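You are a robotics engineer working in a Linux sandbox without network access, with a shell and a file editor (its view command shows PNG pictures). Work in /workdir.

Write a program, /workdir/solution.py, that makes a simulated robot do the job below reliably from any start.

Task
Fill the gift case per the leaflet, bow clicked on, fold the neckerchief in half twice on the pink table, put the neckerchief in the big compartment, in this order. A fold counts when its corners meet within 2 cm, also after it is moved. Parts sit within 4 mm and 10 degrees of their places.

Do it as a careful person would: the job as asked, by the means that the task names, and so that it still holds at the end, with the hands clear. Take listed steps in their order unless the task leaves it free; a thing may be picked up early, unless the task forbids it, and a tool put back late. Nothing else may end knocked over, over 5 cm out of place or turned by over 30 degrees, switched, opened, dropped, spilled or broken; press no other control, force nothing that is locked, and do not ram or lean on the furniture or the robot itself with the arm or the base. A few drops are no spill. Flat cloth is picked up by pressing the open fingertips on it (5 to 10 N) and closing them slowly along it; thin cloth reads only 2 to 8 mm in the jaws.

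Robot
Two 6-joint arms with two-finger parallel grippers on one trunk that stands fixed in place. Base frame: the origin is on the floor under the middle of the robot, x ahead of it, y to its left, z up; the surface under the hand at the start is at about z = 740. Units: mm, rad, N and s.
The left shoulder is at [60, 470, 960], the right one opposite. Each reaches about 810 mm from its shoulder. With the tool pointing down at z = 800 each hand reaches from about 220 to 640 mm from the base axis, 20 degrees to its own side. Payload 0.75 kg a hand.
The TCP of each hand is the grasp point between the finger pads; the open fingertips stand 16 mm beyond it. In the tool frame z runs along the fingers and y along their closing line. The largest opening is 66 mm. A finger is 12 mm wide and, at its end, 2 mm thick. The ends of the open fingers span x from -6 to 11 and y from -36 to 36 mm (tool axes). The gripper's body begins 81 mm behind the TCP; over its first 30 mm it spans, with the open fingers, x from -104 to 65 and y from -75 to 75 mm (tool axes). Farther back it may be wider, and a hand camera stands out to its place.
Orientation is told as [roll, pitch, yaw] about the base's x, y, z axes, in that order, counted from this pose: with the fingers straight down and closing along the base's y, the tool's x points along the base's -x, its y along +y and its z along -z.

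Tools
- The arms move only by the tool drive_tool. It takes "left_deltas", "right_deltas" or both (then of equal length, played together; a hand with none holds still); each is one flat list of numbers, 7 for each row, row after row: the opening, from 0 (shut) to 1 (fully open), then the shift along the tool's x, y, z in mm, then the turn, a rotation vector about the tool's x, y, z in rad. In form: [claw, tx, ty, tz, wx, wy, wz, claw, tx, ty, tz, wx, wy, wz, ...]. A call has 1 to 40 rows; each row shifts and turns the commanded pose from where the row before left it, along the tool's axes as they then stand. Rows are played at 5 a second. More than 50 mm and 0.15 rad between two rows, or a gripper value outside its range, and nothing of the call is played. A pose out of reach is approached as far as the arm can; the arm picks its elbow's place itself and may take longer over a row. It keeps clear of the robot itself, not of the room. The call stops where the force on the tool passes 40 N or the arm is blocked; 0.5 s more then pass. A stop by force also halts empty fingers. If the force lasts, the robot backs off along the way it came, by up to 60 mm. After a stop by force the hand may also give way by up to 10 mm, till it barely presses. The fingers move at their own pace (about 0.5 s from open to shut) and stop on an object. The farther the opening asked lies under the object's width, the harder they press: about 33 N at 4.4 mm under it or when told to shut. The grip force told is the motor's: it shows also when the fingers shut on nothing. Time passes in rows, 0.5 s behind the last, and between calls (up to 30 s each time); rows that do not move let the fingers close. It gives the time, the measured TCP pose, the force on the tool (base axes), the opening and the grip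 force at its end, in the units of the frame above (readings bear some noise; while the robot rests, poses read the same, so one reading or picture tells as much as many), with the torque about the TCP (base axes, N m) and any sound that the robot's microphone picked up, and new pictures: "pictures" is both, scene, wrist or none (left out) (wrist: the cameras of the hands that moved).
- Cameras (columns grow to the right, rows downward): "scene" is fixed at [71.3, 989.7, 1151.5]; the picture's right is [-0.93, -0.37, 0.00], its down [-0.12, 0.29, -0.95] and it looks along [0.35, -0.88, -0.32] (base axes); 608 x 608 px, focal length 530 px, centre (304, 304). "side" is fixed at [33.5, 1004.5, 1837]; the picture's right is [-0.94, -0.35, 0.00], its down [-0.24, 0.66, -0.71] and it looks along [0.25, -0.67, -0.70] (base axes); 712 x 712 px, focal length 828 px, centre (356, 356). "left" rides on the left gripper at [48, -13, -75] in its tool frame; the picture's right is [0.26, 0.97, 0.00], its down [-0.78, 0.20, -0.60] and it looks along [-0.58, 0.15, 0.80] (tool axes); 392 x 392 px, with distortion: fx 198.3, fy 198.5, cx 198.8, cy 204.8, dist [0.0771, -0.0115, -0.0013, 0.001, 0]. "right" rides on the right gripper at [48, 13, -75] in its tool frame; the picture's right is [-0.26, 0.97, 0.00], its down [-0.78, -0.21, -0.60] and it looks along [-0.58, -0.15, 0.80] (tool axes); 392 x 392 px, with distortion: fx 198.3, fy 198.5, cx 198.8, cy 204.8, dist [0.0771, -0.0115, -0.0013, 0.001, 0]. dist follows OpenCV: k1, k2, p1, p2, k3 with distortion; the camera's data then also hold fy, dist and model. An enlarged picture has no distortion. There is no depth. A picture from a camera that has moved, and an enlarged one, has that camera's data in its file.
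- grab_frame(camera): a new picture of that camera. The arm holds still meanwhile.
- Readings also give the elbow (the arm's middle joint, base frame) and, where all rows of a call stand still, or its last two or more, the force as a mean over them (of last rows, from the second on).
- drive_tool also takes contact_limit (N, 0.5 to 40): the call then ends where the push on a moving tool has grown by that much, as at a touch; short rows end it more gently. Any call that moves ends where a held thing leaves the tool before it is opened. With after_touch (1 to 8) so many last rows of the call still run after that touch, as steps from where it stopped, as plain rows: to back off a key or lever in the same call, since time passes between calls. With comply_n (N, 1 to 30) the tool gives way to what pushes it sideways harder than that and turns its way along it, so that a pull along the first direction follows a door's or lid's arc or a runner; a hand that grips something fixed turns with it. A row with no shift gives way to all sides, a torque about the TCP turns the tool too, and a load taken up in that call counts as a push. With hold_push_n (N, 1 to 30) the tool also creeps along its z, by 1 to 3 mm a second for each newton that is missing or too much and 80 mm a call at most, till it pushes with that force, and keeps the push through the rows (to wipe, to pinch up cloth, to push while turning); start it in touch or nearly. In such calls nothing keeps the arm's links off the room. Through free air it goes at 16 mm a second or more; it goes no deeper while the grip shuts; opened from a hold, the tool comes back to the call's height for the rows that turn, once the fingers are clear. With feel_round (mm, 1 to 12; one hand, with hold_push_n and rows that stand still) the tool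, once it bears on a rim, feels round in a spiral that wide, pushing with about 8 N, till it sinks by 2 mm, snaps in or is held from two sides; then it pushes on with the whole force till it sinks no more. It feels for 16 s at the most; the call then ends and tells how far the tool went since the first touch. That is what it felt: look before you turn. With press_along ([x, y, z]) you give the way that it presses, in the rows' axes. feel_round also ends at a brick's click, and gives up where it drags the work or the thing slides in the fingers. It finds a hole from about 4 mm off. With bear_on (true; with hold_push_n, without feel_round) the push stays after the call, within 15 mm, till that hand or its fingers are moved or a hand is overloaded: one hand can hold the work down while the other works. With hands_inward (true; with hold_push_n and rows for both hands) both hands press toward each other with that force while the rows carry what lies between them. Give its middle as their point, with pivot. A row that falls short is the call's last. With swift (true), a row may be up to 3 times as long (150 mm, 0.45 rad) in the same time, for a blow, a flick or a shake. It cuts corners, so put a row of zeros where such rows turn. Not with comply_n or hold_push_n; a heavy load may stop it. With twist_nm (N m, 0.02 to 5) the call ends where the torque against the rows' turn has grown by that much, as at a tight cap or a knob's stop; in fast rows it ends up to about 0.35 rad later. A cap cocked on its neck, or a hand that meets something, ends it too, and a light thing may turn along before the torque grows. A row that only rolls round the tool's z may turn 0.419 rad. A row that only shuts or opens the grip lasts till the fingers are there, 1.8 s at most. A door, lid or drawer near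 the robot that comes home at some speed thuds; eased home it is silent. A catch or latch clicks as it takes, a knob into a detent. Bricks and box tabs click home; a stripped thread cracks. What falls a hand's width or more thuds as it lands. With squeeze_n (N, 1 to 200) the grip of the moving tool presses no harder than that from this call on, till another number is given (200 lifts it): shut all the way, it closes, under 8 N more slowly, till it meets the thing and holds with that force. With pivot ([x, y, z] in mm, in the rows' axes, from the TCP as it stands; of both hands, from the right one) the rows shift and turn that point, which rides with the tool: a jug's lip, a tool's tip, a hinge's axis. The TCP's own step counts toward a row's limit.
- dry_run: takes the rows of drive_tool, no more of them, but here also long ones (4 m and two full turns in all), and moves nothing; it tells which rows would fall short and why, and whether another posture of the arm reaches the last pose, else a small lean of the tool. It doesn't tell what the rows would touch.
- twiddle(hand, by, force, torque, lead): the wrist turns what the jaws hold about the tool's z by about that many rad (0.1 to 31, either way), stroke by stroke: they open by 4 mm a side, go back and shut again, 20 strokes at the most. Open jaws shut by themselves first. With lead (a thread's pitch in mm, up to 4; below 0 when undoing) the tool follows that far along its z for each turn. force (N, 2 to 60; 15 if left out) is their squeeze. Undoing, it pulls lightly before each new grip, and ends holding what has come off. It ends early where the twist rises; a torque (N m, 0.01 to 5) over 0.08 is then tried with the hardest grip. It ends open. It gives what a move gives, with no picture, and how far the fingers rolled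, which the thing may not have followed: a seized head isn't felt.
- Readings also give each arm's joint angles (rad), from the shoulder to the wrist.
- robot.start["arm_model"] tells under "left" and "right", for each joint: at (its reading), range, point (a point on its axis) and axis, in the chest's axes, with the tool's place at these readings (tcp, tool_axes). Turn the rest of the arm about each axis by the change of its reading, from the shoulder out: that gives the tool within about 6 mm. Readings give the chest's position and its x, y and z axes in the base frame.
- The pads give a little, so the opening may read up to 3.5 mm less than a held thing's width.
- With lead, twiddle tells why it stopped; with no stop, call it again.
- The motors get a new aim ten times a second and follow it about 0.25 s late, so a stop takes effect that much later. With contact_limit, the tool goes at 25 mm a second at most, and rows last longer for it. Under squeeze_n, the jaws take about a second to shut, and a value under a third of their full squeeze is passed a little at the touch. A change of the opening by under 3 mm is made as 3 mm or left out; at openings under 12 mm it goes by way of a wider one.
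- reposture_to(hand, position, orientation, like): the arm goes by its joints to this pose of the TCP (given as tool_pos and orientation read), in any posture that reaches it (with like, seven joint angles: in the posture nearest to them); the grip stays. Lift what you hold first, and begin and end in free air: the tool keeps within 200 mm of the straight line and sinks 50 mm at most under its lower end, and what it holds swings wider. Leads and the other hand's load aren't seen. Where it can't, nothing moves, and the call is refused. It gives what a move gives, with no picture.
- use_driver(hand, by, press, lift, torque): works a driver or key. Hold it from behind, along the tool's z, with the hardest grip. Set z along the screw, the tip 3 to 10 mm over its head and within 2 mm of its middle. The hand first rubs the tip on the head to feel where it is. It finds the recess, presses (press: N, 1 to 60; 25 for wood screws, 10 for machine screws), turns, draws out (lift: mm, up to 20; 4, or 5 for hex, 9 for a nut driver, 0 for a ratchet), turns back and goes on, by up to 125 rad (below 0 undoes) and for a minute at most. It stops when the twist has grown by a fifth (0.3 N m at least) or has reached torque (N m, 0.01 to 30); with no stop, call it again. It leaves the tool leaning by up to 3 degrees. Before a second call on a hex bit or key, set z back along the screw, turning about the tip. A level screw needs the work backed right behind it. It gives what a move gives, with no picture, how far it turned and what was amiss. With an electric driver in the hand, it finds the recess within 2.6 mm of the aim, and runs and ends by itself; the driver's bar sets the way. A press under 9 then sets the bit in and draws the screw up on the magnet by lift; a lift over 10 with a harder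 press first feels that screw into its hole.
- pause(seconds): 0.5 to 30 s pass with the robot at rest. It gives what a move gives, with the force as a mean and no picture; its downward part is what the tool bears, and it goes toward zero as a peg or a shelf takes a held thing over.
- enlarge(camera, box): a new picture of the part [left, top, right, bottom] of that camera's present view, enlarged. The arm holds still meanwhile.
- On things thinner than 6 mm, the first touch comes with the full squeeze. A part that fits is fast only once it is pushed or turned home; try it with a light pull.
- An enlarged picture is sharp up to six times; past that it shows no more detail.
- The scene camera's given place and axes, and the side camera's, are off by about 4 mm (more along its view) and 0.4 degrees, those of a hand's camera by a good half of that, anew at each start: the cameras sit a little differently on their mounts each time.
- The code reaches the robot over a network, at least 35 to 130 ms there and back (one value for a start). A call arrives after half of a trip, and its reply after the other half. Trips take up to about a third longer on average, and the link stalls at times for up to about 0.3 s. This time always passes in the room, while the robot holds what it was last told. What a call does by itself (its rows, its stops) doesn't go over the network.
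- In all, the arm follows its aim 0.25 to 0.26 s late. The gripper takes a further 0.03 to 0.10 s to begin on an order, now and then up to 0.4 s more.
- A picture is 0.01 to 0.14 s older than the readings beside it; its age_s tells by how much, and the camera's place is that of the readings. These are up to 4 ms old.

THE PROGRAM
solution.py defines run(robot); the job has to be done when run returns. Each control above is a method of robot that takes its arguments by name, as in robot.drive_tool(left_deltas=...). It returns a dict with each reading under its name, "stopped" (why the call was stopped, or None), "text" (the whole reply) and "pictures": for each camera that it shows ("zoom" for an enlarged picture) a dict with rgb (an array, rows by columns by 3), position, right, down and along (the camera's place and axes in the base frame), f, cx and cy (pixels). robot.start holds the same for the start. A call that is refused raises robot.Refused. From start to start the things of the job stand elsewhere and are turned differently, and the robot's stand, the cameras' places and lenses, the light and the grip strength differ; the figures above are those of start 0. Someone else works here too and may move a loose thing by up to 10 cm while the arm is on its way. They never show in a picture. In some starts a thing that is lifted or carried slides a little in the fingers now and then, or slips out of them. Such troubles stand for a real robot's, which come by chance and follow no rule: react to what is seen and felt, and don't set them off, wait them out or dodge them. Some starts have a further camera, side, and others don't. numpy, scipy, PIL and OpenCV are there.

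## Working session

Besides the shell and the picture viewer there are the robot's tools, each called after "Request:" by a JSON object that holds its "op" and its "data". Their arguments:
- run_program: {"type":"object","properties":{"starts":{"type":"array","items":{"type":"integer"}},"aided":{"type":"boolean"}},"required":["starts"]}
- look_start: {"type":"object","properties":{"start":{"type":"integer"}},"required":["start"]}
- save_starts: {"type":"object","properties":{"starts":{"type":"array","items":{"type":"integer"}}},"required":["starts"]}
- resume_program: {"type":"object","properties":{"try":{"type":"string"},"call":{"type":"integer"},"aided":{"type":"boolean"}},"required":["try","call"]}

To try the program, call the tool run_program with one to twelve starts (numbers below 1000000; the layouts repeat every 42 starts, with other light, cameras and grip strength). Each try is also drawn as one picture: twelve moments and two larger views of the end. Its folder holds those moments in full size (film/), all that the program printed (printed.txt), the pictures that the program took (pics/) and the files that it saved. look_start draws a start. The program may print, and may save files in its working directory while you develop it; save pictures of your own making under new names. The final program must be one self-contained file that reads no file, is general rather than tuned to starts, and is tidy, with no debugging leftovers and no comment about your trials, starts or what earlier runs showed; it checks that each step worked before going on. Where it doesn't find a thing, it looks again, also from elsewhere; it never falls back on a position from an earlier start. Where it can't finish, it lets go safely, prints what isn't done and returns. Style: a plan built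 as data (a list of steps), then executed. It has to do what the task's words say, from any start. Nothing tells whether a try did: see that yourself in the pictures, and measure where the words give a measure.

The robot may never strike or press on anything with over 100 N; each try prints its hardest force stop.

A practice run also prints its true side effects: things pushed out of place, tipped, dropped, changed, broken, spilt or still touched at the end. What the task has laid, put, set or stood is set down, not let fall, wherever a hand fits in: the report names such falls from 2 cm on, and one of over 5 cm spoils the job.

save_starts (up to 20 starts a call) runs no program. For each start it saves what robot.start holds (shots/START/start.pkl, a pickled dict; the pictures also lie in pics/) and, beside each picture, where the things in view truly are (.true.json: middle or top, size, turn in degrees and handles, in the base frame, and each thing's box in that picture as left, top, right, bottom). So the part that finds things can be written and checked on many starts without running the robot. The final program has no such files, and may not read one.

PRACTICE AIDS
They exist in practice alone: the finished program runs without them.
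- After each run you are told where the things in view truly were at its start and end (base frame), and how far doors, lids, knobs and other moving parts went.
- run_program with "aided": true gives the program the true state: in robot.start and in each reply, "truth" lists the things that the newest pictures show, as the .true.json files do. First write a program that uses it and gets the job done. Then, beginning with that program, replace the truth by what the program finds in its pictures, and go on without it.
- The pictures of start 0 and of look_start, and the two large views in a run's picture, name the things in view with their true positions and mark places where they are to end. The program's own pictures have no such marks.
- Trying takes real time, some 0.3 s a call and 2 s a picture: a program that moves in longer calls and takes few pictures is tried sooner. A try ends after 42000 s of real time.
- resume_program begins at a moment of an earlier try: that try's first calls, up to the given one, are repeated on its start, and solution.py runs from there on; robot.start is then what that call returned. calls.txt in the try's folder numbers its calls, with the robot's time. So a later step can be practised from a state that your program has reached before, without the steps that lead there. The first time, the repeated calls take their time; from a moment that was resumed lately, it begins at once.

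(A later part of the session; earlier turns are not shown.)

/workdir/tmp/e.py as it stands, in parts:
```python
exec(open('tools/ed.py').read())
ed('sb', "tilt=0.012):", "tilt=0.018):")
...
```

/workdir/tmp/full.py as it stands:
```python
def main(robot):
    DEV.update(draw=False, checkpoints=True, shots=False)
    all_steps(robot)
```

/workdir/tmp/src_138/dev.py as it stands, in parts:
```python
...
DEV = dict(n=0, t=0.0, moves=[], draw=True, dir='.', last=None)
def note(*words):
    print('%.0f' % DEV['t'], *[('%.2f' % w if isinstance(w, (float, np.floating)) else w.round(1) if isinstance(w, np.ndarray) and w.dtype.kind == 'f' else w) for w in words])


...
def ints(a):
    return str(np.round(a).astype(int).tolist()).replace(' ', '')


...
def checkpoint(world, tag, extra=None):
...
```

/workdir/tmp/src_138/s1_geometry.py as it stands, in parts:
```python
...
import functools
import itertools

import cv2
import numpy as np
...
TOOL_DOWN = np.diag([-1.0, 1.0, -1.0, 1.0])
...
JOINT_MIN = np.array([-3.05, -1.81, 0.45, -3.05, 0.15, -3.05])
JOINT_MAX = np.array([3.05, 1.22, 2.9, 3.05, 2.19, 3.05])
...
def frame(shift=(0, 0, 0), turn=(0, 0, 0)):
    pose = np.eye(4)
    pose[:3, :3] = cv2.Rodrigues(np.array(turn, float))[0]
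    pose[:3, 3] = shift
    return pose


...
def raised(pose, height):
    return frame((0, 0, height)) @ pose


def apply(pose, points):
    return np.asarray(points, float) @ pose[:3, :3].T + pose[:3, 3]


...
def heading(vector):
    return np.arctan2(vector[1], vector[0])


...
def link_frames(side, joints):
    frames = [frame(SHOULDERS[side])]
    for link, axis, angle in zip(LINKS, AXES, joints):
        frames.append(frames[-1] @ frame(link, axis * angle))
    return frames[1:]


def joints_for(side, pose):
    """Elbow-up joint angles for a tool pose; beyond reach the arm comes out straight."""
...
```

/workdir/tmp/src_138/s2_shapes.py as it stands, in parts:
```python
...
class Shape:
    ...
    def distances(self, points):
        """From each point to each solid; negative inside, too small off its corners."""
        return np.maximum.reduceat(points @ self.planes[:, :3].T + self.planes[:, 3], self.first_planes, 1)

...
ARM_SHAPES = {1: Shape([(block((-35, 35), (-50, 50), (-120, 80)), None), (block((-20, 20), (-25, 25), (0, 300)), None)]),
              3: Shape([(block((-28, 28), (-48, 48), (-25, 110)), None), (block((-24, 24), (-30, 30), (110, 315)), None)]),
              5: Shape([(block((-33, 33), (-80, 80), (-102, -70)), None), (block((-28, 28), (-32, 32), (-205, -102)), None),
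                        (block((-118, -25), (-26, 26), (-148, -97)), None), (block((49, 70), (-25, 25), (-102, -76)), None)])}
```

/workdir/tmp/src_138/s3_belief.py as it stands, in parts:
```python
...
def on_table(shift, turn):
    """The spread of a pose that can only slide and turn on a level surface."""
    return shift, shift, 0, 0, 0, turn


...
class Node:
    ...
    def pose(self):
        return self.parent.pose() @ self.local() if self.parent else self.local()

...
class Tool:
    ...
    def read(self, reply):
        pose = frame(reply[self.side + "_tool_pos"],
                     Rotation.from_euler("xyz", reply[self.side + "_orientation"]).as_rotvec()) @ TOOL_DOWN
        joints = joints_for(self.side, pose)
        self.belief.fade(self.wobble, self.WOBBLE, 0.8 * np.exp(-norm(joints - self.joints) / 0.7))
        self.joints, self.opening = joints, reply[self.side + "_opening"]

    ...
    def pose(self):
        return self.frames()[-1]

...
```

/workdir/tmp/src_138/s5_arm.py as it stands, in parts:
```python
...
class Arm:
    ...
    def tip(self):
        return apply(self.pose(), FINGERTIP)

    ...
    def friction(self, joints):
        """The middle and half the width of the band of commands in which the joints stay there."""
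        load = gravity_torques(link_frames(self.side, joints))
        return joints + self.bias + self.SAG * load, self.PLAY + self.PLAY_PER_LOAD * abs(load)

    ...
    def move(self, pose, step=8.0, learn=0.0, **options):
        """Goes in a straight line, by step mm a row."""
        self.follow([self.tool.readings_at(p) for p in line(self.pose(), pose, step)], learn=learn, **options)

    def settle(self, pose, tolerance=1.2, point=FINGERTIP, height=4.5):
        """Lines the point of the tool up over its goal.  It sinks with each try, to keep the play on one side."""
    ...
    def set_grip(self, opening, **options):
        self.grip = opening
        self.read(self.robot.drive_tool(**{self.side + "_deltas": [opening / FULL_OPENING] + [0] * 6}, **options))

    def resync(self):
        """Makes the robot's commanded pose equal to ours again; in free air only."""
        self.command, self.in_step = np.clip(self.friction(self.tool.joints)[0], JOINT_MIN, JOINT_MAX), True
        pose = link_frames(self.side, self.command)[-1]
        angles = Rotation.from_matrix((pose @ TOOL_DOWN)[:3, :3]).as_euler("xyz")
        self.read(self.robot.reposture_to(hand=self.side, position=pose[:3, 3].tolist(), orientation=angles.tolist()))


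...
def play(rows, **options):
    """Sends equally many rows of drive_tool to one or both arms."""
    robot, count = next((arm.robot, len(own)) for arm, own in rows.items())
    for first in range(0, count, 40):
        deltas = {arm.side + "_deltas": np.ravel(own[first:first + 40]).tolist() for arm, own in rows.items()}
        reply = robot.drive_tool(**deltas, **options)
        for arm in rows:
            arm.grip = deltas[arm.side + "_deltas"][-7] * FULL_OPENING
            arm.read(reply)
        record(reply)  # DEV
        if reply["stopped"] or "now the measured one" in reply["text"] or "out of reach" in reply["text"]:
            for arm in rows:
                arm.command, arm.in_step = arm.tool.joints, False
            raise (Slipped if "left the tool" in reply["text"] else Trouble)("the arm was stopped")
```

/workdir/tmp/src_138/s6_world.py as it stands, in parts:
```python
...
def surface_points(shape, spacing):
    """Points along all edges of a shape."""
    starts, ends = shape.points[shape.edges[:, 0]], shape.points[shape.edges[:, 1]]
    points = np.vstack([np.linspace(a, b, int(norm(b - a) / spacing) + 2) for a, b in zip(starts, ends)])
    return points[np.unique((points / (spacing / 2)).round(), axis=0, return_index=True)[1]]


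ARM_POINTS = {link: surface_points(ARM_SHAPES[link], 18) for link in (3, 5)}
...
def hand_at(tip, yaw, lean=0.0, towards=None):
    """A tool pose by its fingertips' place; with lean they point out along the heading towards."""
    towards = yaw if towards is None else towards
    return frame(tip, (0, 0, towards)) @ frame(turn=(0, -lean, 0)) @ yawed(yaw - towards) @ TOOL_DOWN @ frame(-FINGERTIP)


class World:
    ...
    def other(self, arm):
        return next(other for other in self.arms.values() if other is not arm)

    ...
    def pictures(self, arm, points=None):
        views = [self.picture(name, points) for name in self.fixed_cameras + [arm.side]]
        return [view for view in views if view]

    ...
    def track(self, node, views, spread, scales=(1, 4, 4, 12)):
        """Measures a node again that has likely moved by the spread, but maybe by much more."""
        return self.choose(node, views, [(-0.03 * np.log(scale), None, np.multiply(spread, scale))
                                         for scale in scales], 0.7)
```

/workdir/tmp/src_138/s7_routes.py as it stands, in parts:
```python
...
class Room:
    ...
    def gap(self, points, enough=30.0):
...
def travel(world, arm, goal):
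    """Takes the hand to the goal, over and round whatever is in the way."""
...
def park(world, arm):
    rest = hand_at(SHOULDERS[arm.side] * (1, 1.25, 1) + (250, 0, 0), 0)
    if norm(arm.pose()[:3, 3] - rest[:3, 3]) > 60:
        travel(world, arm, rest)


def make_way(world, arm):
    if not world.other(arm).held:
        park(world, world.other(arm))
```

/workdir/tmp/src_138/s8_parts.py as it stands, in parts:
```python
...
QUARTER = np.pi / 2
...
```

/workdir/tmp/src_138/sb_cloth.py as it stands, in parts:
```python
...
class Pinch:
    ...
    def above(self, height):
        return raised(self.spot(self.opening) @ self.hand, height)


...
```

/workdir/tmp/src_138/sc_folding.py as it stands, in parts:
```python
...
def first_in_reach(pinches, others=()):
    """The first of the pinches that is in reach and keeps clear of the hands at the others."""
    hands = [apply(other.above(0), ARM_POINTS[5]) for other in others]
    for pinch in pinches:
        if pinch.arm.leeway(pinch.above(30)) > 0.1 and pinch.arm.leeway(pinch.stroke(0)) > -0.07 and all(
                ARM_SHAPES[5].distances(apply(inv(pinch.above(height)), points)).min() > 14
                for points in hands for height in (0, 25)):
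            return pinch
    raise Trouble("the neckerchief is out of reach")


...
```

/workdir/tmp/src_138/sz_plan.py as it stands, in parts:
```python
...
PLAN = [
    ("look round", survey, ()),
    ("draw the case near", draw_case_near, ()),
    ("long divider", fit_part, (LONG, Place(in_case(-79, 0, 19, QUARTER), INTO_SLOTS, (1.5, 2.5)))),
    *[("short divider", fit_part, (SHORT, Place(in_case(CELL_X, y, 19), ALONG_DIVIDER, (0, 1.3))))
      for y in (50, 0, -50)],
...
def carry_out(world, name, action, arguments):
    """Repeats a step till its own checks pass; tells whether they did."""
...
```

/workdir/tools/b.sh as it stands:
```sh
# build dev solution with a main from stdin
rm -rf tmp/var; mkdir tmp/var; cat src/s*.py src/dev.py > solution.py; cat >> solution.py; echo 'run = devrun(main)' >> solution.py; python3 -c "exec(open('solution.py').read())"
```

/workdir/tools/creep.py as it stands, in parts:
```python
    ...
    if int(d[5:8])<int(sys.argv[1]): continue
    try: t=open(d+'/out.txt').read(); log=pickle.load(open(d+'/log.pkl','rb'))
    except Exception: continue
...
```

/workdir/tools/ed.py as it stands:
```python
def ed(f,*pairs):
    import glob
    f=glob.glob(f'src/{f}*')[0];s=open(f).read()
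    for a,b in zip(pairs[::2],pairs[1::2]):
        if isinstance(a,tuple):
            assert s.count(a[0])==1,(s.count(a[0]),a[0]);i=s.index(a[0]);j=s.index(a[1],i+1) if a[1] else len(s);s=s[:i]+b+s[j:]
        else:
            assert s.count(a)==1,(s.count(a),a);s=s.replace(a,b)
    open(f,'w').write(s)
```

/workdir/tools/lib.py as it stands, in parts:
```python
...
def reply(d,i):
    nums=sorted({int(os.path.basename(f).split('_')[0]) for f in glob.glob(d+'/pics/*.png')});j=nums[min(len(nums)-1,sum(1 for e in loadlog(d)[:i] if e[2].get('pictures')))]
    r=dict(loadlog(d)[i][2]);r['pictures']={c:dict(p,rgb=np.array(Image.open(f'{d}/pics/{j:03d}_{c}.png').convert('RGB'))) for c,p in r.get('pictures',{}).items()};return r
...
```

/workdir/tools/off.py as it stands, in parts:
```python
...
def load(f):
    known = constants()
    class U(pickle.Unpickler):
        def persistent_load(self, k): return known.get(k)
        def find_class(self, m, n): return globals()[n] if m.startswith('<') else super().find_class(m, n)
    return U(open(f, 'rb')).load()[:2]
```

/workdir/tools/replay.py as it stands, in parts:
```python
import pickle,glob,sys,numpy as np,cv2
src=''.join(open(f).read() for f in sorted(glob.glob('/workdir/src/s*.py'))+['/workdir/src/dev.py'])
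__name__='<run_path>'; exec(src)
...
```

View /workdir/runs/138_start32/film.png

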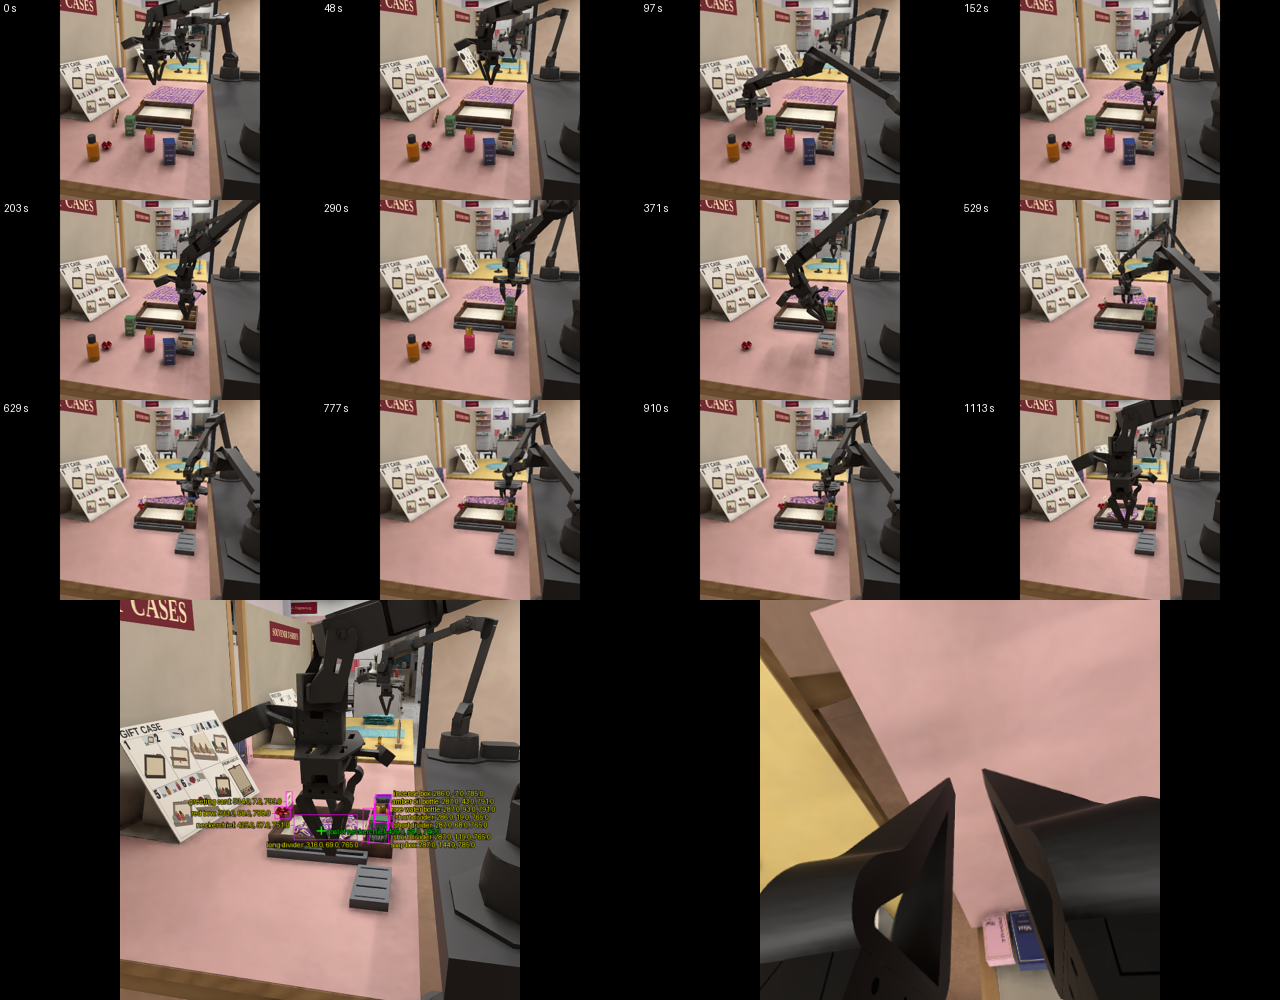

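```bash
cd /workdir && awk '$2>520' runs/138_start32/calls.txt | awk '{printf "%s:%d%s ", $1,$2,substr($4,1,1); if (NF>4) printf "[%s]", $0}' | cut -c1-3000; echo; ls runs/138_start32/pics | tail -4; cat src/s7_routes.py; grep -n -A6 -E "^(STAND|TABLE|LONG_RACK|CASE|ARM_SHAPES|RAIL|LEAFLET) =" src/s2_shapes.py | cut -c1-170
```

```text
400:521d 401:521g 402:521g 403:523d 404:526d 405:527d 406:527g 407:527g 408:528d 409:531d 410:533d 411:538d 412:544d 413:544g 414:546d 415:546g 416:550d 417:552d 418:553d 419:554d 420:556d 421:564d 422:567d 423:569d 424:569d 425:572d 426:577d 427:577g 428:579d 429:579g 430:584d 431:586d 432:587d 433:589d 434:590d 435:595d 436:597d 437:600d 438:600g 439:602d 440:603g 441:605d 442:605g 443:612d 444:612g 445:614d 446:615d 447:616d 448:618d 449:619d 450:621d 451:622d 452:623d 453:625d 454:629d 455:630d 456:632d 457:636d 458:637d 459:639d 460:640d 461:641d 462:644d 463:646d 464:647r 465:653d 466:655d 467:656g 468:658d 469:658g 470:663d 471:665d 472:666d 473:667d 474:669d 475:670d 476:672d 477:674d 478:678d 479:678g 480:680d 481:680g 482:683d 483:683g 484:690d 485:690g 486:692d 487:693d 488:695d 489:696d 490:698d 491:699d 492:701d 493:704d 494:706d 495:708d 496:712d 497:713d 498:715d 499:716d 500:717d 501:718d 502:719d 503:722d 504:723r 505:724d 506:727d 507:728r 508:735d 509:738d 510:738g 511:740d 512:740g 513:745d 514:747d 515:748d 516:750d 517:751d 518:753d 519:755d 520:759d 521:759g 522:761d 523:761g 524:764d 525:764g 526:771d 527:771g 528:772d 529:774d 530:775d 531:777d 532:778d 533:779d 534:780d 535:782d 536:784d 537:787d 538:789d 539:791d 540:794d 541:796d 542:798d 543:799d 544:800d 545:802d 546:804d 547:806d 548:807r 549:808r 550:814d 551:817d 552:817g 553:819d 554:819g 555:824d 556:826d 557:828d 558:829d 559:831d 560:833d 561:837d 562:837g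 563:839d 564:839g 565:841d 566:842g 567:849d 568:849g 569:850d 570:852d 571:853d 572:855d 573:856d 574:858d 575:860d 576:863d 577:865d 578:867d 579:871d 580:872d 581:874d 582:875d 583:876d 584:878d 585:880d 586:882d 587:883r 588:884r 589:890d 590:892d 591:892g 592:895d 593:895g 594:897d 595:897g 596:905d 597:905g 598:906d 599:908d 600:909d 601:911d 602:912d 603:913d 604:915d 605:917d 606:920d 607:922d 608:924d 609:928d 610:929d 611:931d 612:933d 613:935d 614:938d 615:938g 616:939g 617:941d 618:941g 619:941g 620:943d 621:945d 622:948d 623:948g 624:948g 625:951d 626:953d 627:954d 628:954g 629:955g 630:956d 631:959d 632:962d 633:968d 634:972d 635:973d 636:975d 637:976d 638:980d 639:983d 640:985d 641:985g 642:987d 643:987g 644:996d 645:996g 646:998d 647:998g 648:1001d 649:1003d 650:1004d 651:1006d 652:1015d 653:1019d 654:1021d 655:1027d 656:1028g 657:1030d 658:1030g 659:1036d 660:1038d 661:1040d 662:1042d 663:1044d 664:1046d 665:1051d 666:1051g 667:1053d 668:1053g 669:1059d 670:1061d 671:1062d 672:1063d 673:1065d 674:1066d 675:1070d 676:1071d 677:1073d 678:1075d 679:1078d 680:1080d 681:1083d 682:1084d 683:1087d 684:1089d 685:1095d 686:1102d 687:1102g 688:1104d 689:1105g 690:1112d 

738_left.json
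738_left.png
740_left.json
740_left.png


# ---------------------------------------------------------------------------------------------
# Finding a way
# ---------------------------------------------------------------------------------------------

class Room:
    """What one arm has to keep clear of."""

    def __init__(self, world, arm, ignore=(), alone=False):
        self.arm = arm
        solids = [(shape, np.eye(4)) for shape in (TABLE, STAND) if shape not in ignore]
        solids += [(node.shape, node.pose()) for node in world.things if node not in ignore and node is not arm.held]
        if not alone:
            solids += world.other(arm).shapes()
        self.solids = [(shape, inv(pose)) for shape, pose in solids]

    def gap(self, points, enough=30.0):
        gap = enough
        for shape, inverse in self.solids:
            local = apply(inverse, points)
            local = local[((local > shape.low - gap) & (local < shape.high + gap)).all(1)]
            if len(local):
                gap = min(gap, shape.distances(local).min())
        return gap

    def arm_gap(self, pose):
        frames = link_frames(self.arm.side, joints_for(self.arm.side, pose))
        return self.gap(np.vstack([apply(frames[link], points) for link, points in ARM_POINTS.items()]))


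def finger_points(opening):
    return FINGER_POINTS + np.sign(FINGER_POINTS) * (0, opening / 2 - 10, 0)


def distance(arm, pose):
    return norm((pose[:3, 3] - SHOULDERS[arm.side])[:2])


def within_reach(arm, pose):
    """The pose, shifted level towards or away from the shoulder as little as it takes."""
    outwards = unit((pose[:3, 3] - LINKS[5, 2] * pose[:3, 2] - SHOULDERS[arm.side]) * (1, 1, 0))
    for shift in sorted(range(-400, 200, 5), key=abs):
        if arm.reaches(frame(outwards * shift) @ pose):
            return frame(outwards * shift) @ pose
    raise Trouble("out of reach")


def route(arm, goal, load, height, tuck):
    """Poses that lift the load to the height, swing it over, tucked in by so many mm, and lower it."""
    def lifted(pose):
        return raised(pose, max(0, TABLE_Z + height - apply(pose, load)[:, 2].min()))

    start = arm.pose()
    ends = [within_reach(arm, lifted(pose)) for pose in (start, goal)]
    first, last = (joints_for(arm.side, pose) for pose in ends)
    count = int(max(norm(ends[1][:3, 3] - ends[0][:3, 3]) / 35, abs(last - first).max() / 0.13, tuck / 12)) + 1
    swing = []
    for share in np.arange(1, count) / count:
        pose = link_frames(arm.side, first + (last - first) * share)[-1]
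        inwards = unit((SHOULDERS[arm.side] - pose[:3, 3]) * (1, 1, 0))
        swing.append(within_reach(arm, lifted(frame(inwards * tuck * np.sin(np.pi * share)) @ pose)))
    return line(start, ends[0], 22) + swing + ends[1:] + line(ends[1], goal, 18)


def travel(world, arm, goal):
    """Takes the hand to the goal, over and round whatever is in the way."""
    room, load = Room(world, arm), finger_points(max(arm.grip, arm.tool.opening))
    if arm.held:
        load = np.r_[load, apply(arm.held.local(), surface_points(arm.held.shape, 12))]

    def clearance(pose):
        return min(room.gap(apply(pose, load)), room.arm_gap(pose))

    wanted, routes = min(14, clearance(arm.pose()) - 1, clearance(goal) - 1), []
    lowest = 0 if norm((goal - arm.pose())[:2, 3]) < 20 else 62
    for tuck, height in itertools.product((0, 70, 140), (lowest, 90, 118, 170)):
        poses = route(arm, goal, load, height, tuck)
        routes.append((min(map(clearance, poses)), poses))
        if routes[-1][0] >= wanted:
            break
    gap, poses = max(routes, key=lambda entry: entry[0])
    if gap < min(wanted, 3) - 2:
        raise Trouble("no free way for the arm")
    arm.follow([arm.tool.readings_at(pose) for pose in poses])


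def park(world, arm):
    rest = hand_at(SHOULDERS[arm.side] * (1, 1.25, 1) + (250, 0, 0), 0)
    if norm(arm.pose()[:3, 3] - rest[:3, 3]) > 60:
        travel(world, arm, rest)


def make_way(world, arm):
    if not world.other(arm).held:
        park(world, world.other(arm))
119:CASE = Shape([(block((-135, 135), (-100, 100), (0, FLOOR)), "cream"),
120-              (wall((-142, -135), (-107, 107), RIM, 2.5), "wood"), (wall((135, 142), (-107, 107), RIM, 2.5), "wood"),
121-              (wall((-142, 142), (-107, -100), RIM, 2.5), "wood"), (wall((-142, 142), (100, 107), RIM, 2.5), "wood"),
122-              (turned([(2.5, RIM), (2.5, 43), (1.5, 44)], (PIN_X, 0), 12), "gold"),
123-              (block((135, 142), (-89, -31), (RIM, 50)), "gold")]
124-             + [(block((-135, -131), (y + 2.4 * s, y + 5.4 * s), (FLOOR, 34)), "wood")
125-                for y in (-50, 0, 50) for s in (1, -1)]
--
128:LONG_RACK = Shape([(block((-110, 110), (-18, 18), (0, 18)), "rack")])
129-SHORT_RACK = Shape([(block((-34, 34), (-66, 66), (0, 18)), "rack")])
130-LEVELS = {CASE: FLOOR, LONG_RACK: 18, SHORT_RACK: 18}  # where a part that falls on them comes to rest
131:LEAFLET = Shape([(np.vstack([block((0, 5), (-210, 210), (0,)), block((122, 127), (-210, 210), (265,))]), "paper"),
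132-                 (np.vstack([block((8, 193), (-170, 170), (0,)), block((118,), (-170, 170), (230,))]), None)])
133-LEAFLET_FOOT = Shape([(block((0, 16), (-210, 210), (0, 10)), "paper")])
134:TABLE = Shape([(block((205, 955), (-900, 900), (TABLE_Z - 40, TABLE_Z)), "table")])
135:STAND = Shape([(block((-300, 160), (-700, 700), (760, 840)), None)])
136-
137-# Each loose part's frame lies in its middle.
138-LONG_DIVIDER = Shape([(centred(199, 5, 38), "ply")]
139-                     + [(block((x - 5.4, x + 5.4), (2.5 * face, 6.5 * face), (-19, 9)), "wood")
140-                        for x in (-50, 0, 50) for face in (1, -1)])
141-SHORT_DIVIDER = Shape([(centred(53, 4, 38), "ply")])
--
151:RAIL = block((-20, 20), (-75, 75), (-70, -85, -100))
152:ARM_SHAPES = {1: Shape([(block((-35, 35), (-50, 50), (-120, 80)), None), (block((-20, 20), (-25, 25), (0, 300)), None)]),
153-              3: Shape([(block((-28, 28), (-48, 48), (-25, 110)), None), (block((-24, 24), (-30, 30), (110, 315)), None)]),
154-              5: Shape([(block((-33, 33), (-80, 80), (-102, -70)), None), (block((-28, 28), (-32, 32), (-205, -102)), None),
155-                        (block((-118, -25), (-26, 26), (-148, -97)), None), (block((49, 70), (-25, 25), (-102, -76)), None)])}
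```

```bash
cd /workdir && cat > solution.py <<'E'
import cv2
def run(robot):
    print(robot.start['text'][:1500])
    for c in ('scene','side'):
        try:
            p=robot.grab_frame(camera=c)['pictures'][c]
            import numpy as np
            d=np.array(robot.start['right_tool_pos'])+(0,50,80)-p['position']; u=p['cx']+p['f']*(d@p['right'])/(d@p['along']); v=p['cy']+p['f']*(d@p['down'])/(d@p['along']); r=p['f']*220/(d@p['along'])
            cv2.imwrite(c+'.jpg', robot.enlarge(camera=c, box=[int(u-r),int(v-r),int(u+r),int(v+r)])['pictures']['zoom']['rgb'][...,::-1])
        except Exception as e: print(e)
E
```

```text
(no output)
```

Request:
{"op": "resume_program", "data": {"try": "138_start32", "call": 459, "aided": true}}

```text
start 32: the program ran to its end; ended at 639 s after 4 calls; force stops 0; side effects: wg scarf is still touched; picture: runs/139_start32/film.png
truly, at the start (base frame, mm): long divider middle [643.0, 131.0, 759.0], turned 108.0 degrees; short divider middle [285.0, 333.0, 765.0], turned -90.0 degrees; short divider middle [285.0, 297.0, 765.0], turned -90.0 degrees; short divider middle [285.0, 261.0, 765.0], turned -90.0 degrees; greeting card middle [285.0, 369.0, 767.0], turned 0.0 degrees; soap box middle [519.0, 273.0, 779.0], turned 8.0 degrees; rose water bottle middle [411.0, 374.0, 785.0], turned -22.0 degrees; amber oil bottle middle [581.0, 468.0, 785.0], turned 169.0 degrees; incense box middle [331.0, 431.0, 779.0], turned -164.0 degrees; red bow middle [568.0, 397.0, 752.0], turned -85.0 degrees; neckerchief middle [418.0, -342.0, 740.0], its own corners [[285.0, -142.0, 740.0], [218.0, -475.0, 740.0], [551.0, -542.0, 740.0], [618.0, -209.0, 740.0]], 100% lying open; pink table top [580.0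, -70.0, 740.0], turned -90.0 degrees; big compartment top [447.0, 45.0, 746.0], turned -90.0 degrees; gift case middle [415.0, 45.0, 765.0], turned -90.0 degrees
truly, at the end (base frame, mm): long divider middle [316.0, 69.0, 765.0], turned 90.0 degrees; short divider middle [286.0, 19.0, 765.0], turned -90.0 degrees; short divider middle [287.0, 68.0, 765.0], turned -90.0 degrees; short divider middle [287.0, 119.0, 765.0], turned -90.0 degrees; greeting card middle [534.0, 7.0, 799.0], turned 90.0 degrees; soap box middle [287.0, 144.0, 785.0], turned -90.0 degrees; rose water bottle middle [287.0, 93.0, 791.0], turned -82.0 degrees; amber oil bottle middle [287.0, 43.0, 791.0], turned 108.0 degrees; incense box middle [286.0, -7.0, 785.0], turned 90.0 degrees; red bow middle [533.0, 68.0, 788.0], turned -135.0 degrees; neckerchief middle [438.0, -178.0, 744.0], its own corners [[613.0, -180.0, 743.0], [330.0, -276.0, 770.0], [333.0, -282.0, 760.0], [614.0, -186.0, 740.0]], 43% lying open; pink table top [580.0, -70.0, 740.0], turned -90.0 degrees; big compartment top [426.0, 68.0, 746.0], turned -90.0 degrees; gift case middle [395.0, 68.0, 765.0], turned -90.0 degrees
time_s: 639.0
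left_tool_pos: [308.7, -161.6, 789.2]
left_orientation: [-0.03, -0.45, -1.301]
left_ft_force: [-3.0, 7.2, 0.4]
left_torque: [-0.09, -0.08, -0.01]
left_opening: 1.7
left_finger_force: 16.7
left_joint angles: [1.171, 1.159, 0.0, 0.604, 0.106, 0.939, -0.182]
left_elbow: [176.0, 195.0, 1026.0]
right_tool_pos: [329.5, -262.0, 764.4]
right_orientation: [0.117, -0.054, -1.178]
right_ft_force: [-1.3, -0.4, -2.5]
right_torque: [0.07, -0.08, 0.02]
right_opening: 1.7
right_finger_force: 16.8
right_joint angles: [0.709, 0.37, 0.0, 2.22, -0.197, 0.463, 2.054]
right_elbow: [184.9, -363.0, 1217.9]
right hand out of reach, approached as far as the arm can: row 4 (row 4: the arm would meet the other arm; short by 5.0 mm and 0.035 rad)
right joints allow a turn about the tool's z of: [0.873, -5.061]
chest position: [-0.0, 0.1, 960.0]
chest axes: [[1.0, 0.0, 0.0], [0.0, 1.0, 0.0], [0.0, 0.0, 1.0]]
```

```bash
cd /workdir && python3 tools/mont.py tmp/m.png 2 600 runs/139_start32/*.jpg; cat > tmp/gap.py <<'E'
import glob
exec(''.join(open(f).read() for f in sorted(glob.glob('src/s*.py'))+['src/dev.py']))
def P(pos,ori): return frame(pos, Rotation.from_euler('xyz', ori).as_rotvec()) @ TOOL_DOWN
L=P([308.7, -161.6, 789.2],[-0.03, -0.45, -1.301]); R=P([329.5, -262.0, 764.4],[0.117, -0.054, -1.178])
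pts={k:surface_points(ARM_SHAPES[k],4) for k in (3,5)}
def gaps(L,R,show=False):
    FL,FR=link_frames('left',joints_for('left',L)),link_frames('right',joints_for('right',R)); out=[]
    for a in (3,5):
        for b in (3,5):
            d=ARM_SHAPES[a].distances(apply(inv(FL[a])@FR[b],pts[b])); e=ARM_SHAPES[b].distances(apply(inv(FR[b])@FL[a],pts[a]))
            if show: print(a,b,d.min().round(1),'right pt',pts[b][d.argmin()],e.min().round(1),'left pt',pts[a][e.argmin()])
            out.append(min(d.min(),e.min()))
    return np.array(out)
gaps(L,R,True)
for d in sorted(glob.glob('runs/1[0-3]*')):
    try: log=pickle.load(open(d+'/log.pkl','rb'))
    except: continue
    best=(99,)
    for i,(n,k,r) in enumerate(log):
        if n=='drive_tool' and norm(np.subtract(r['left_tool_pos'],r['right_tool_pos']))<150:
            L,R=(P(r[s+'_tool_pos'],r[s+'_orientation']) for s in ('left','right')); g=gaps(L,R)
            best=min(best,(g.min().round(1),i,g.round().tolist(),norm((L-R)[:2,3]).round(),np.arccos(-L[2,2]).round(2)))
            if 'other arm' in r['text']: print('   MEET',d,i,g.round(),[l[-90:] for l in r['text'].split('\n') if 'other arm' in l])
    if best[0]<99: print(d[5:],*best)
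E
python3 tmp/gap.py
```

```text
3 3 119.1 right pt [ 24.    11.25 110.  ] 87.4 left pt [ 20.31 -30.   315.  ]Traceback (most recent call last):
  File "/workdir/tmp/gap.py", line 14, in <module>
    gaps(L,R,True)
    ~~~~^^^^^^^^^^
  File "/workdir/tmp/gap.py", line 11, in gaps
    if show: print(a,b,d.min().round(1),'right pt',pts[b][d.argmin()],e.min().round(1),'left pt',pts[a][e.argmin()])
                                                   ~~~~~~^^^^^^^^^^^^
IndexError: index 1569 is out of bounds for axis 0 with size 792
```

View /workdir/tmp/m.png

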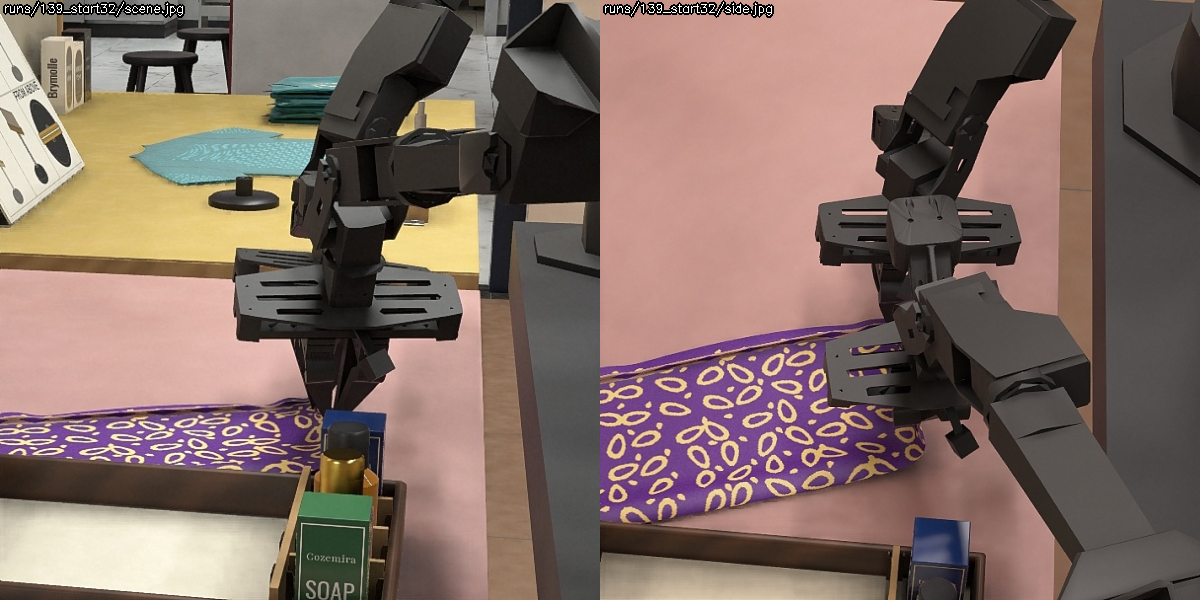

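```bash
cd /workdir && sed -i 's/pts\[b\]\[d.argmin()\]/pts[b][d.reshape(-1,len(pts[b])).min(0).argmin()] if d.shape[-1]==len(pts[b]) else pts[b][d.min(1).argmin()]/; s/pts\[a\]\[e.argmin()\]/pts[a][e.reshape(-1,len(pts[a])).min(0).argmin()] if e.shape[-1]==len(pts[a]) else pts[a][e.min(1).argmin()]/' tmp/gap.py && python3 tmp/gap.py | cut -c1-200 | awk 'NR<5 || /MEET/ || $2<16'; grep -n -A8 "def distances" src/s2_shapes.py
```

```text
3 3 119.1 right pt [-24.    30.   153.37] 87.4 left pt [-24.   -26.25 315.  ]
3 5 113.2 right pt [  70.   25. -102.] 92.6 left pt [  5.54  30.   315.  ]
5 3 4.4 right pt [-24.  30. 315.] 4.0 left pt [-118.    -26.   -128.38]
5 5 1.1 right pt [  28.     32.   -161.42] 0.4 left pt [-118.     -3.71  -97.  ]
100_start1 8.3 139 [122.0, 114.0, 8.0, 16.0] 107.0 0.49
100_start16 12.8 150 [135.0, 102.0, 25.0, 13.0] 101.0 0.49
100_start29 14.8 151 [124.0, 118.0, 15.0, 17.0] 115.0 0.48
105_start46 7.1 453 [112.0, 116.0, 7.0, 17.0] 120.0 0.47
105_start56 9.1 494 [115.0, 112.0, 9.0, 14.0] 111.0 0.47
105_start58 11.9 480 [134.0, 115.0, 12.0, 19.0] 108.0 0.49
105_start63 10.4 445 [117.0, 116.0, 10.0, 17.0] 114.0 0.47
105_start67 1.5 480 [121.0, 110.0, 42.0, 2.0] 106.0 0.55
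107_start61 9.9 45 [180.0, 107.0, 86.0, 10.0] 24.0 0.79
108_start8 10.8 237 [170.0, 108.0, 85.0, 11.0] 23.0 0.79
   MEET runs/109_start17 222 [85. 93. 11.  7.] [' the arm can: row 5 (row 5: the arm would meet the other arm; short by 9.0 mm and 0.0 rad)']
   MEET runs/109_start17 239 [84. 93. 11.  6.] [' the arm can: row 5 (row 5: the arm would meet the other arm; short by 9.0 mm and 0.0 rad)']
109_start17 2.2 224 [93.0, 124.0, 2.0, 8.0] 107.0 0.4
109_start2 13.0 186 [126.0, 114.0, 13.0, 17.0] 104.0 0.47
109_start25 3.2 190 [104.0, 111.0, 3.0, 15.0] 108.0 0.48
   MEET runs/109_start6 180 [89. 95. 10.  4.] [' the arm can: row 5 (row 5: the arm would meet the other arm; short by 3.0 mm and 0.0 rad)']
   MEET runs/109_start6 197 [91. 96.  9.  4.] [' the arm can: row 5 (row 5: the arm would meet the other arm; short by 5.0 mm and 0.0 rad)']
109_start6 -3.2 182 [96.0, 127.0, -3.0, 7.0] 114.0 0.39
109_start9 4.0 155 [100.0, 104.0, 4.0, 11.0] 107.0 0.48
116_start1 9.2 181 [146.0, 104.0, 46.0, 9.0] 112.0 0.45
116_start17 8.5 158 [88.0, 95.0, 19.0, 9.0] 105.0 0.44
116_start18 11.5 155 [115.0, 106.0, 12.0, 14.0] 115.0 0.46
116_start25 12.4 149 [105.0, 113.0, 12.0, 19.0] 113.0 0.49
116_start6 10.0 166 [107.0, 98.0, 26.0, 10.0] 120.0 0.42
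116_start63 14.2 131 [109.0, 108.0, 18.0, 14.0] 109.0 0.48
125_start100 13.4 466 [137.0, 103.0, 25.0, 13.0] 102.0 0.48
125_start92 7.6 467 [105.0, 95.0, 17.0, 8.0] 101.0 0.44
125_start96 15.1 459 [114.0, 100.0, 24.0, 15.0] 124.0 0.38
125_start97 9.3 482 [104.0, 103.0, 24.0, 9.0] 86.0 0.6
128_start103 11.1 553 [105.0, 106.0, 11.0, 14.0] 106.0 0.46
128_start106 13.0 491 [102.0, 113.0, 13.0, 20.0] 109.0 0.5
128_start110 7.2 481 [109.0, 98.0, 19.0, 7.0] 103.0 0.47
128_start89 11.4 489 [102.0, 97.0, 27.0, 11.0] 114.0 0.41
128_start97 9.5 481 [104.0, 108.0, 9.0, 12.0] 106.0 0.49
137_start105 7.0 493 [105.0, 94.0, 17.0, 7.0] 105.0 0.43
137_start114 7.5 527 [97.0, 96.0, 21.0, 8.0] 94.0 0.47
137_start88 14.6 501 [99.0, 109.0, 15.0, 15.0] 117.0 0.47
137_start98 12.1 501 [99.0, 109.0, 12.0, 15.0] 111.0 0.46
137_start99 11.9 484 [100.0, 110.0, 12.0, 16.0] 120.0 0.44
73:    def distances(self, points):
74-        """From each point to each solid; negative inside, too small off its corners."""
75-        return np.maximum.reduceat(points @ self.planes[:, :3].T + self.planes[:, 3], self.first_planes, 1)
76-
77-    def cast(self, origin, rays):
78-        """How far each ray goes till it meets a solid, and which one that is."""
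79-        slopes = rays @ self.planes[:, :3].T + 1e-12
80-        reach = -(self.planes[:, :3] @ origin + self.planes[:, 3]) / slopes
81-        enter = np.maximum.reduceat(np.where(slopes < 0, reach, -np.inf), self.first_planes, 1)
```

```bash
cd /workdir && cat > tmp/rack.py <<'E'
def main(robot):
    DEV.update(draw=False, checkpoints=True, shots=False)
    world = DEV['world'] = World(robot)
    carry_out(world, *PLAN[0]); checkpoint(world, 'step1')
    arm = world.arms['left']
    note([(n.name, ints(n.pose()[:2, 3]), round(np.degrees(heading(n.pose()[:, 0])))) for n in world.things])
    rack = world.racks[0]; make_way(world, arm); arm.grip = 0
    at = rack.pose()[:3, 3]
    p = hand_at(at + (-125, -8, 8), QUARTER)
    travel(world, arm, raised(p, 70)); arm.settle(raised(p, 30)); arm.move(p)
    for k in range(4):
        arm.move(frame((8 + 6 * k, 0, 0)) @ p, step=2); note('PUSH', arm.tip() - at, arm.force)
        if norm(arm.force) > 20: break
    arm.move(p); arm.move(raised(p, 100))
    world.track(rack, world.pictures(arm), on_table(4, 0.03)); note('RACK', rack.pose()[:3, 3] - at)
    case = world.case.pose(); grasp = hand_at((-138.5, 0, 22), -QUARTER)
    arm.grip = 24
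    travel(world, arm, raised(case @ grasp, 30)); arm.settle(raised(case @ grasp, 20), 2.0); arm.move(case @ grasp)
    arm.set_grip(0, squeeze_n=30); note('GRIP', arm.force, arm.tool.opening)
    for k in range(3):
        arm.move(frame((-22, 0, 0)) @ arm.pose(), step=4); note('PULL', arm.tip(), arm.force)
    arm.set_grip(18); arm.move(raised(arm.pose(), 60)); park(world, arm)
E
sh tools/b.sh < tmp/rack.py
```

```text
(no output)
```

Request:
{"op": "run_program", "data": {"starts": [33,34], "aided": true}}

```text
start 33: the program ran to its end; ended at 109 s after 54 calls; force stops 0; side effects: none; picture: runs/140_start33/film.png
truly, at the start (base frame, mm): long divider middle [415.0, 102.0, 765.0], turned 0.0 degrees; short divider middle [285.0, 233.0, 765.0], turned -90.0 degrees; short divider middle [285.0, 197.0, 765.0], turned -90.0 degrees; short divider middle [285.0, 161.0, 765.0], turned -90.0 degrees; greeting card middle [285.0, 269.0, 767.0], turned 0.0 degrees; soap box middle [569.0, 161.0, 779.0], turned -180.0 degrees; rose water bottle middle [471.0, 224.0, 785.0], turned -135.0 degrees; amber oil bottle middle [628.0, 270.0, 785.0], turned -143.0 degrees; incense box middle [526.0, 416.0, 779.0], turned 60.0 degrees; red bow middle [425.0, 370.0, 752.0], turned -28.0 degrees; neckerchief middle [441.0, -384.0, 740.0], its own corners [[298.0, -190.0, 740.0], [247.0, -527.0, 740.0], [584.0, -578.0, 740.0], [635.0, -241.0, 740.0]], 100% lying open; pink table top [580.0, -170.0, 740.0], turned -90.0 degrees; big compartment top [447.0, -55.0, 746.0], turned -90.0 degrees; gift case middle [415.0, -55.0, 765.0], turned -90.0 degrees
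truly, at the end (base frame, mm): long divider middle [415.0, 102.0, 765.0], turned 0.0 degrees; short divider middle [285.0, 233.0, 765.0], turned -90.0 degrees; short divider middle [285.0, 197.0, 765.0], turned -90.0 degrees; short divider middle [285.0, 161.0, 765.0], turned -90.0 degrees; greeting card middle [285.0, 269.0, 767.0], turned 0.0 degrees; soap box middle [569.0, 161.0, 779.0], turned -180.0 degrees; rose water bottle middle [471.0, 224.0, 785.0], turned -135.0 degrees; amber oil bottle middle [628.0, 270.0, 785.0], turned -143.0 degrees; incense box middle [526.0, 416.0, 779.0], turned 60.0 degrees; red bow middle [425.0, 370.0, 752.0], turned -28.0 degrees; neckerchief middle [441.0, -384.0, 740.0], its own corners [[298.0, -190.0, 740.0], [247.0, -527.0, 740.0], [584.0, -578.0, 740.0], [635.0, -241.0, 740.0]], 100% lying open; pink table top [580.0, -170.0, 740.0], turned -90.0 degrees; big compartment top [407.0, -42.0, 746.0], turned -89.0 degrees

start 34: the program ran to its end; ended at 110 s after 53 calls; force stops 0; side effects: none; picture: runs/140_start34/film.png
truly, at the start (base frame, mm): long divider middle [503.0, 431.0, 759.0], turned -96.0 degrees; short divider middle [335.0, 333.0, 765.0], turned -90.0 degrees; short divider middle [335.0, 297.0, 765.0], turned -90.0 degrees; short divider middle [335.0, 261.0, 765.0], turned -90.0 degrees; greeting card middle [335.0, 369.0, 767.0], turned 0.0 degrees; soap box middle [599.0, 326.0, 779.0], turned -4.0 degrees; rose water bottle middle [636.0, 226.0, 785.0], turned 96.0 degrees; amber oil bottle middle [483.0, 262.0, 785.0], turned 165.0 degrees; incense box middle [699.0, 349.0, 779.0], turned -83.0 degrees; red bow middle [335.0, 411.0, 752.0], turned 92.0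 degrees; neckerchief middle [424.0, -261.0, 740.0], its own corners [[255.0, -90.0, 740.0], [253.0, -430.0, 740.0], [593.0, -432.0, 740.0], [595.0, -92.0, 740.0]], 100% lying open; pink table top [630.0, -70.0, 740.0], turned -90.0 degrees; big compartment top [497.0, 45.0, 746.0], turned -90.0 degrees; gift case middle [465.0, 45.0, 765.0], turned -90.0 degrees
truly, at the end (base frame, mm): long divider middle [503.0, 431.0, 759.0], turned -96.0 degrees; short divider middle [335.0, 333.0, 765.0], turned -90.0 degrees; short divider middle [335.0, 297.0, 765.0], turned -90.0 degrees; short divider middle [335.0, 261.0, 765.0], turned -90.0 degrees; greeting card middle [335.0, 369.0, 767.0], turned 0.0 degrees; soap box middle [599.0, 326.0, 779.0], turned -4.0 degrees; rose water bottle middle [636.0, 226.0, 785.0], turned 96.0 degrees; amber oil bottle middle [483.0, 262.0, 785.0], turned 165.0 degrees; incense box middle [699.0, 349.0, 779.0], turned -83.0 degrees; red bow middle [335.0, 411.0, 752.0], turned 92.0 degrees; neckerchief middle [424.0, -261.0, 740.0], its own corners [[255.0, -90.0, 740.0], [253.0, -430.0, 740.0], [593.0, -432.0, 740.0], [595.0, -92.0, 740.0]], 100% lying open; pink table top [630.0, -70.0, 740.0], turned -90.0 degrees; big compartment top [446.0, 53.0, 746.0], turned -89.0 degrees
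```

```bash
cd /workdir; for d in runs/140_*; do grep -v -E "candidate|settle" $d/out.txt | cut -c1-600; done; ls exp | head -50 | tr '\n' ' '
```

```text
47 ERR gift  [ -0.   0. -25.] 0; leaflet @[716. -18. 740.] 6; long ra @[415. 102. 740.] -0; short r @[285. 215. 740.] 0; necke [ 0.2 -1.   0. ] -9; soap  [ 0.6 -0.1  0. ] -1; incen [1.3 1.3 0. ] 0; rose  [1.  0.9 0. ] 0; amber [1.2 0.9 0. ] 0; red b [0.5 1.  0. ] 45; short [-0.1  0.3  0. ] -0; short [0.1 0.4 0. ] 0; short [0.3 0.6 0. ] 0; greet [0.1 1.1 0. ] -0; long  [ 0.2 -0.1  0. ] -0 MISSING []
47 CHECKPOINT step1 30
47 [('gift case', '[417,-51]', 0), ('leaflet', '[718,-14]', 6), ('long rack', '[416,106]', 0), ('short rack', '[286,219]', 0), ('neckerchief', '[443,-381]', 81), ('soap box', '[571,165]', 89), ('incense box', '[529,421]', 60), ('rose water bottle', '[473,229]', 4), ('amber oil bottle', '[631,275]', -7), ('red bow', '[427,375]', 17), ('short divider', '[286,165]', 0), ('short divider', '[287,201]', 0), ('short divider', '[287,237]', 0), ('greeting card', '[287,274]', 0), ('long divider', '[417,106]', 0)]
70 PUSH [-118.    -6.6    6.4] [-2.3  3.3  1. ]
72 PUSH [-116.4   -5.9    5.6] [-6.   7.6  5.4]
74 PUSH [-116.7   -5.6    5. ] [-8.5  6.7  4.6]
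76 PUSH [-116.7   -5.8    5. ] [-14.2  13.4   9.9]
81 RACK [ 0.1 -0.5  0. ]
92 GRIP [-0.2  2.   1.8] 10.90
95 PULL [265.9 -45.4 759.7] [ 5.6 -7.2 -1.7]
97 PULL [253.4 -42.6 759.8] [ 4.7 -7.2 -1.4]
99 PULL [241.6 -39.3 759.8] [ 5.3 -7.8 -2.8]
real 116.94191431999207 cpu 16.46082383
49 ERR gift  [ -0.   0. -25.] 0; leaflet @[758.  80. 740.] -9; long ra @[465. 202. 740.] -0; short r @[335. 316. 740.] -0; necke [-0.3 -1.   0. ] -0; soap  [0.2 0.3 0. ] -0; incen [0.6 1.1 0. ] 1; rose  [ 1.4 -0.2  0. ] 0; amber [1.  0.4 0. ] 0; red b [0.1 1.1 0. ] 0; short [0.1 0.6 0. ] -0; short [0.1 0.8 0. ] -0; short [0.3 0.7 0. ] -0; greet [0.1 1.1 0. ] -0; long  [0.6 0.8 0. ] -0 MISSING []
49 CHECKPOINT step1 30
49 [('gift case', '[464,41]', 0), ('leaflet', '[757,75]', -9), ('long rack', '[463,198]', 0), ('short rack', '[333,311]', 0), ('neckerchief', '[423,-266]', 0), ('soap box', '[598,322]', -4), ('incense box', '[698,346]', 98), ('rose water bottle', '[636,222]', 3), ('amber oil bottle', '[483,258]', -2), ('red bow', '[334,408]', 2), ('short divider', '[334,293]', 0), ('short divider', '[334,257]', 0), ('short divider', '[334,329]', 0), ('greeting card', '[334,366]', 0), ('long divider', '[502,427]', 84)]
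73 PUSH [-118.7   -6.4    6.2] [-2.7  2.7  0.9]
75 PUSH [-115.6   -5.6    6.3] [-4.4  2.4  1.8]
77 PUSH [-115.6   -5.6    6.2] [-12.5   6.6  10.5]
80 PUSH [-115.5   -5.5    6.2] [-18.8  12.5  16.6]
84 RACK [ 0.5 -0.2  0. ]
94 GRIP [-1.2  0.6  0.9] 10.90
98 PULL [310.5  42.9 762.2] [ 5.  -5.  -3.7]
100 PULL [294.9  43.9 762.4] [ 4.6 -6.  -3.5]
102 PULL [277.2  45.3 762.6] [ 4.7 -5.8 -3.9]
real 119.11482119560242 cpu 16.910795288
base.py cl.py kin.py 
```

```bash
cd /workdir && python3 - <<'E'
exec(open('tools/ed.py').read())
ed('s7', '''        frames = link_frames(self.arm.side, joints_for(self.arm.side, pose))
        return self.gap(np.vstack([apply(frames[link], points) for link, points in ARM_POINTS.items()]))
''', '''        return self.gap(arm_points(self.arm, pose))


def arm_points(arm, pose):
    """Points on the forearm and on the hand's body."""
    frames = link_frames(arm.side, joints_for(arm.side, pose))
    return np.vstack([apply(frames[link], points) for link, points in ARM_POINTS.items()])
''')
ed('sc', 'hands = [apply(other.above(0), ARM_POINTS[5]) for other in others]', 'hands = [arm_points(other.arm, other.above(0)) for other in others]',
   'points)).min() > 14', 'points)).min() > 24')
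ed('s5', '''        self.command, self.in_step = np.clip(self.friction(self.tool.joints)[0], JOINT_MIN, JOINT_MAX), True
        pose = link_frames(self.side, self.command)[-1]
''', '''        command = np.clip(self.friction(self.tool.joints)[0], JOINT_MIN, JOINT_MAX)
        pose = link_frames(self.side, command)[-1]
''', '''        self.read(self.robot.reposture_to(hand=self.side, position=pose[:3, 3].tolist(), orientation=angles.tolist()))
''', '''        with contextlib.suppress(self.robot.Refused):
            self.read(self.robot.reposture_to(hand=self.side, position=pose[:3, 3].tolist(), orientation=angles.tolist()))
            self.command, self.in_step = command, True
''', '''        if reply["stopped"] or "now the measured one" in reply["text"] or "out of reach" in reply["text"]:
''', '''        for arm in rows:
            if arm.side + " hand out of reach" in reply["text"]:
                arm.command, arm.in_step = arm.friction(arm.tool.joints)[0], False
        short = max(map(float, re.findall(r"short by ([\\d.]+) mm", reply["text"])), default=0)
        if reply["stopped"] or "now the measured one" in reply["text"] or short > 12:
''')
ed('s1', 'import itertools\n', 'import itertools\nimport re\n')
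E
python3 - <<'E'
import pickle,glob,collections,re
c=collections.Counter()
for f in glob.glob('/workdir/runs/*/log.pkl'):
    for n,k,r in pickle.load(open(f,'rb')):
        for l in r.get('text','').split('\n'):
            if 'out of reach' in l: c[re.sub(r'[\d.]+','N',l)[:150]+(' MEASURED' if 'now the measured' in r['text'] else '')]+=1
for k,v in c.most_common(8): print(v,k)
E
sh tools/b.sh < tmp/full.py
```

```text
Traceback (most recent call last):
  File "<stdin>", line 4, in <module>
ValueError: too many values to unpack (expected 3)
```

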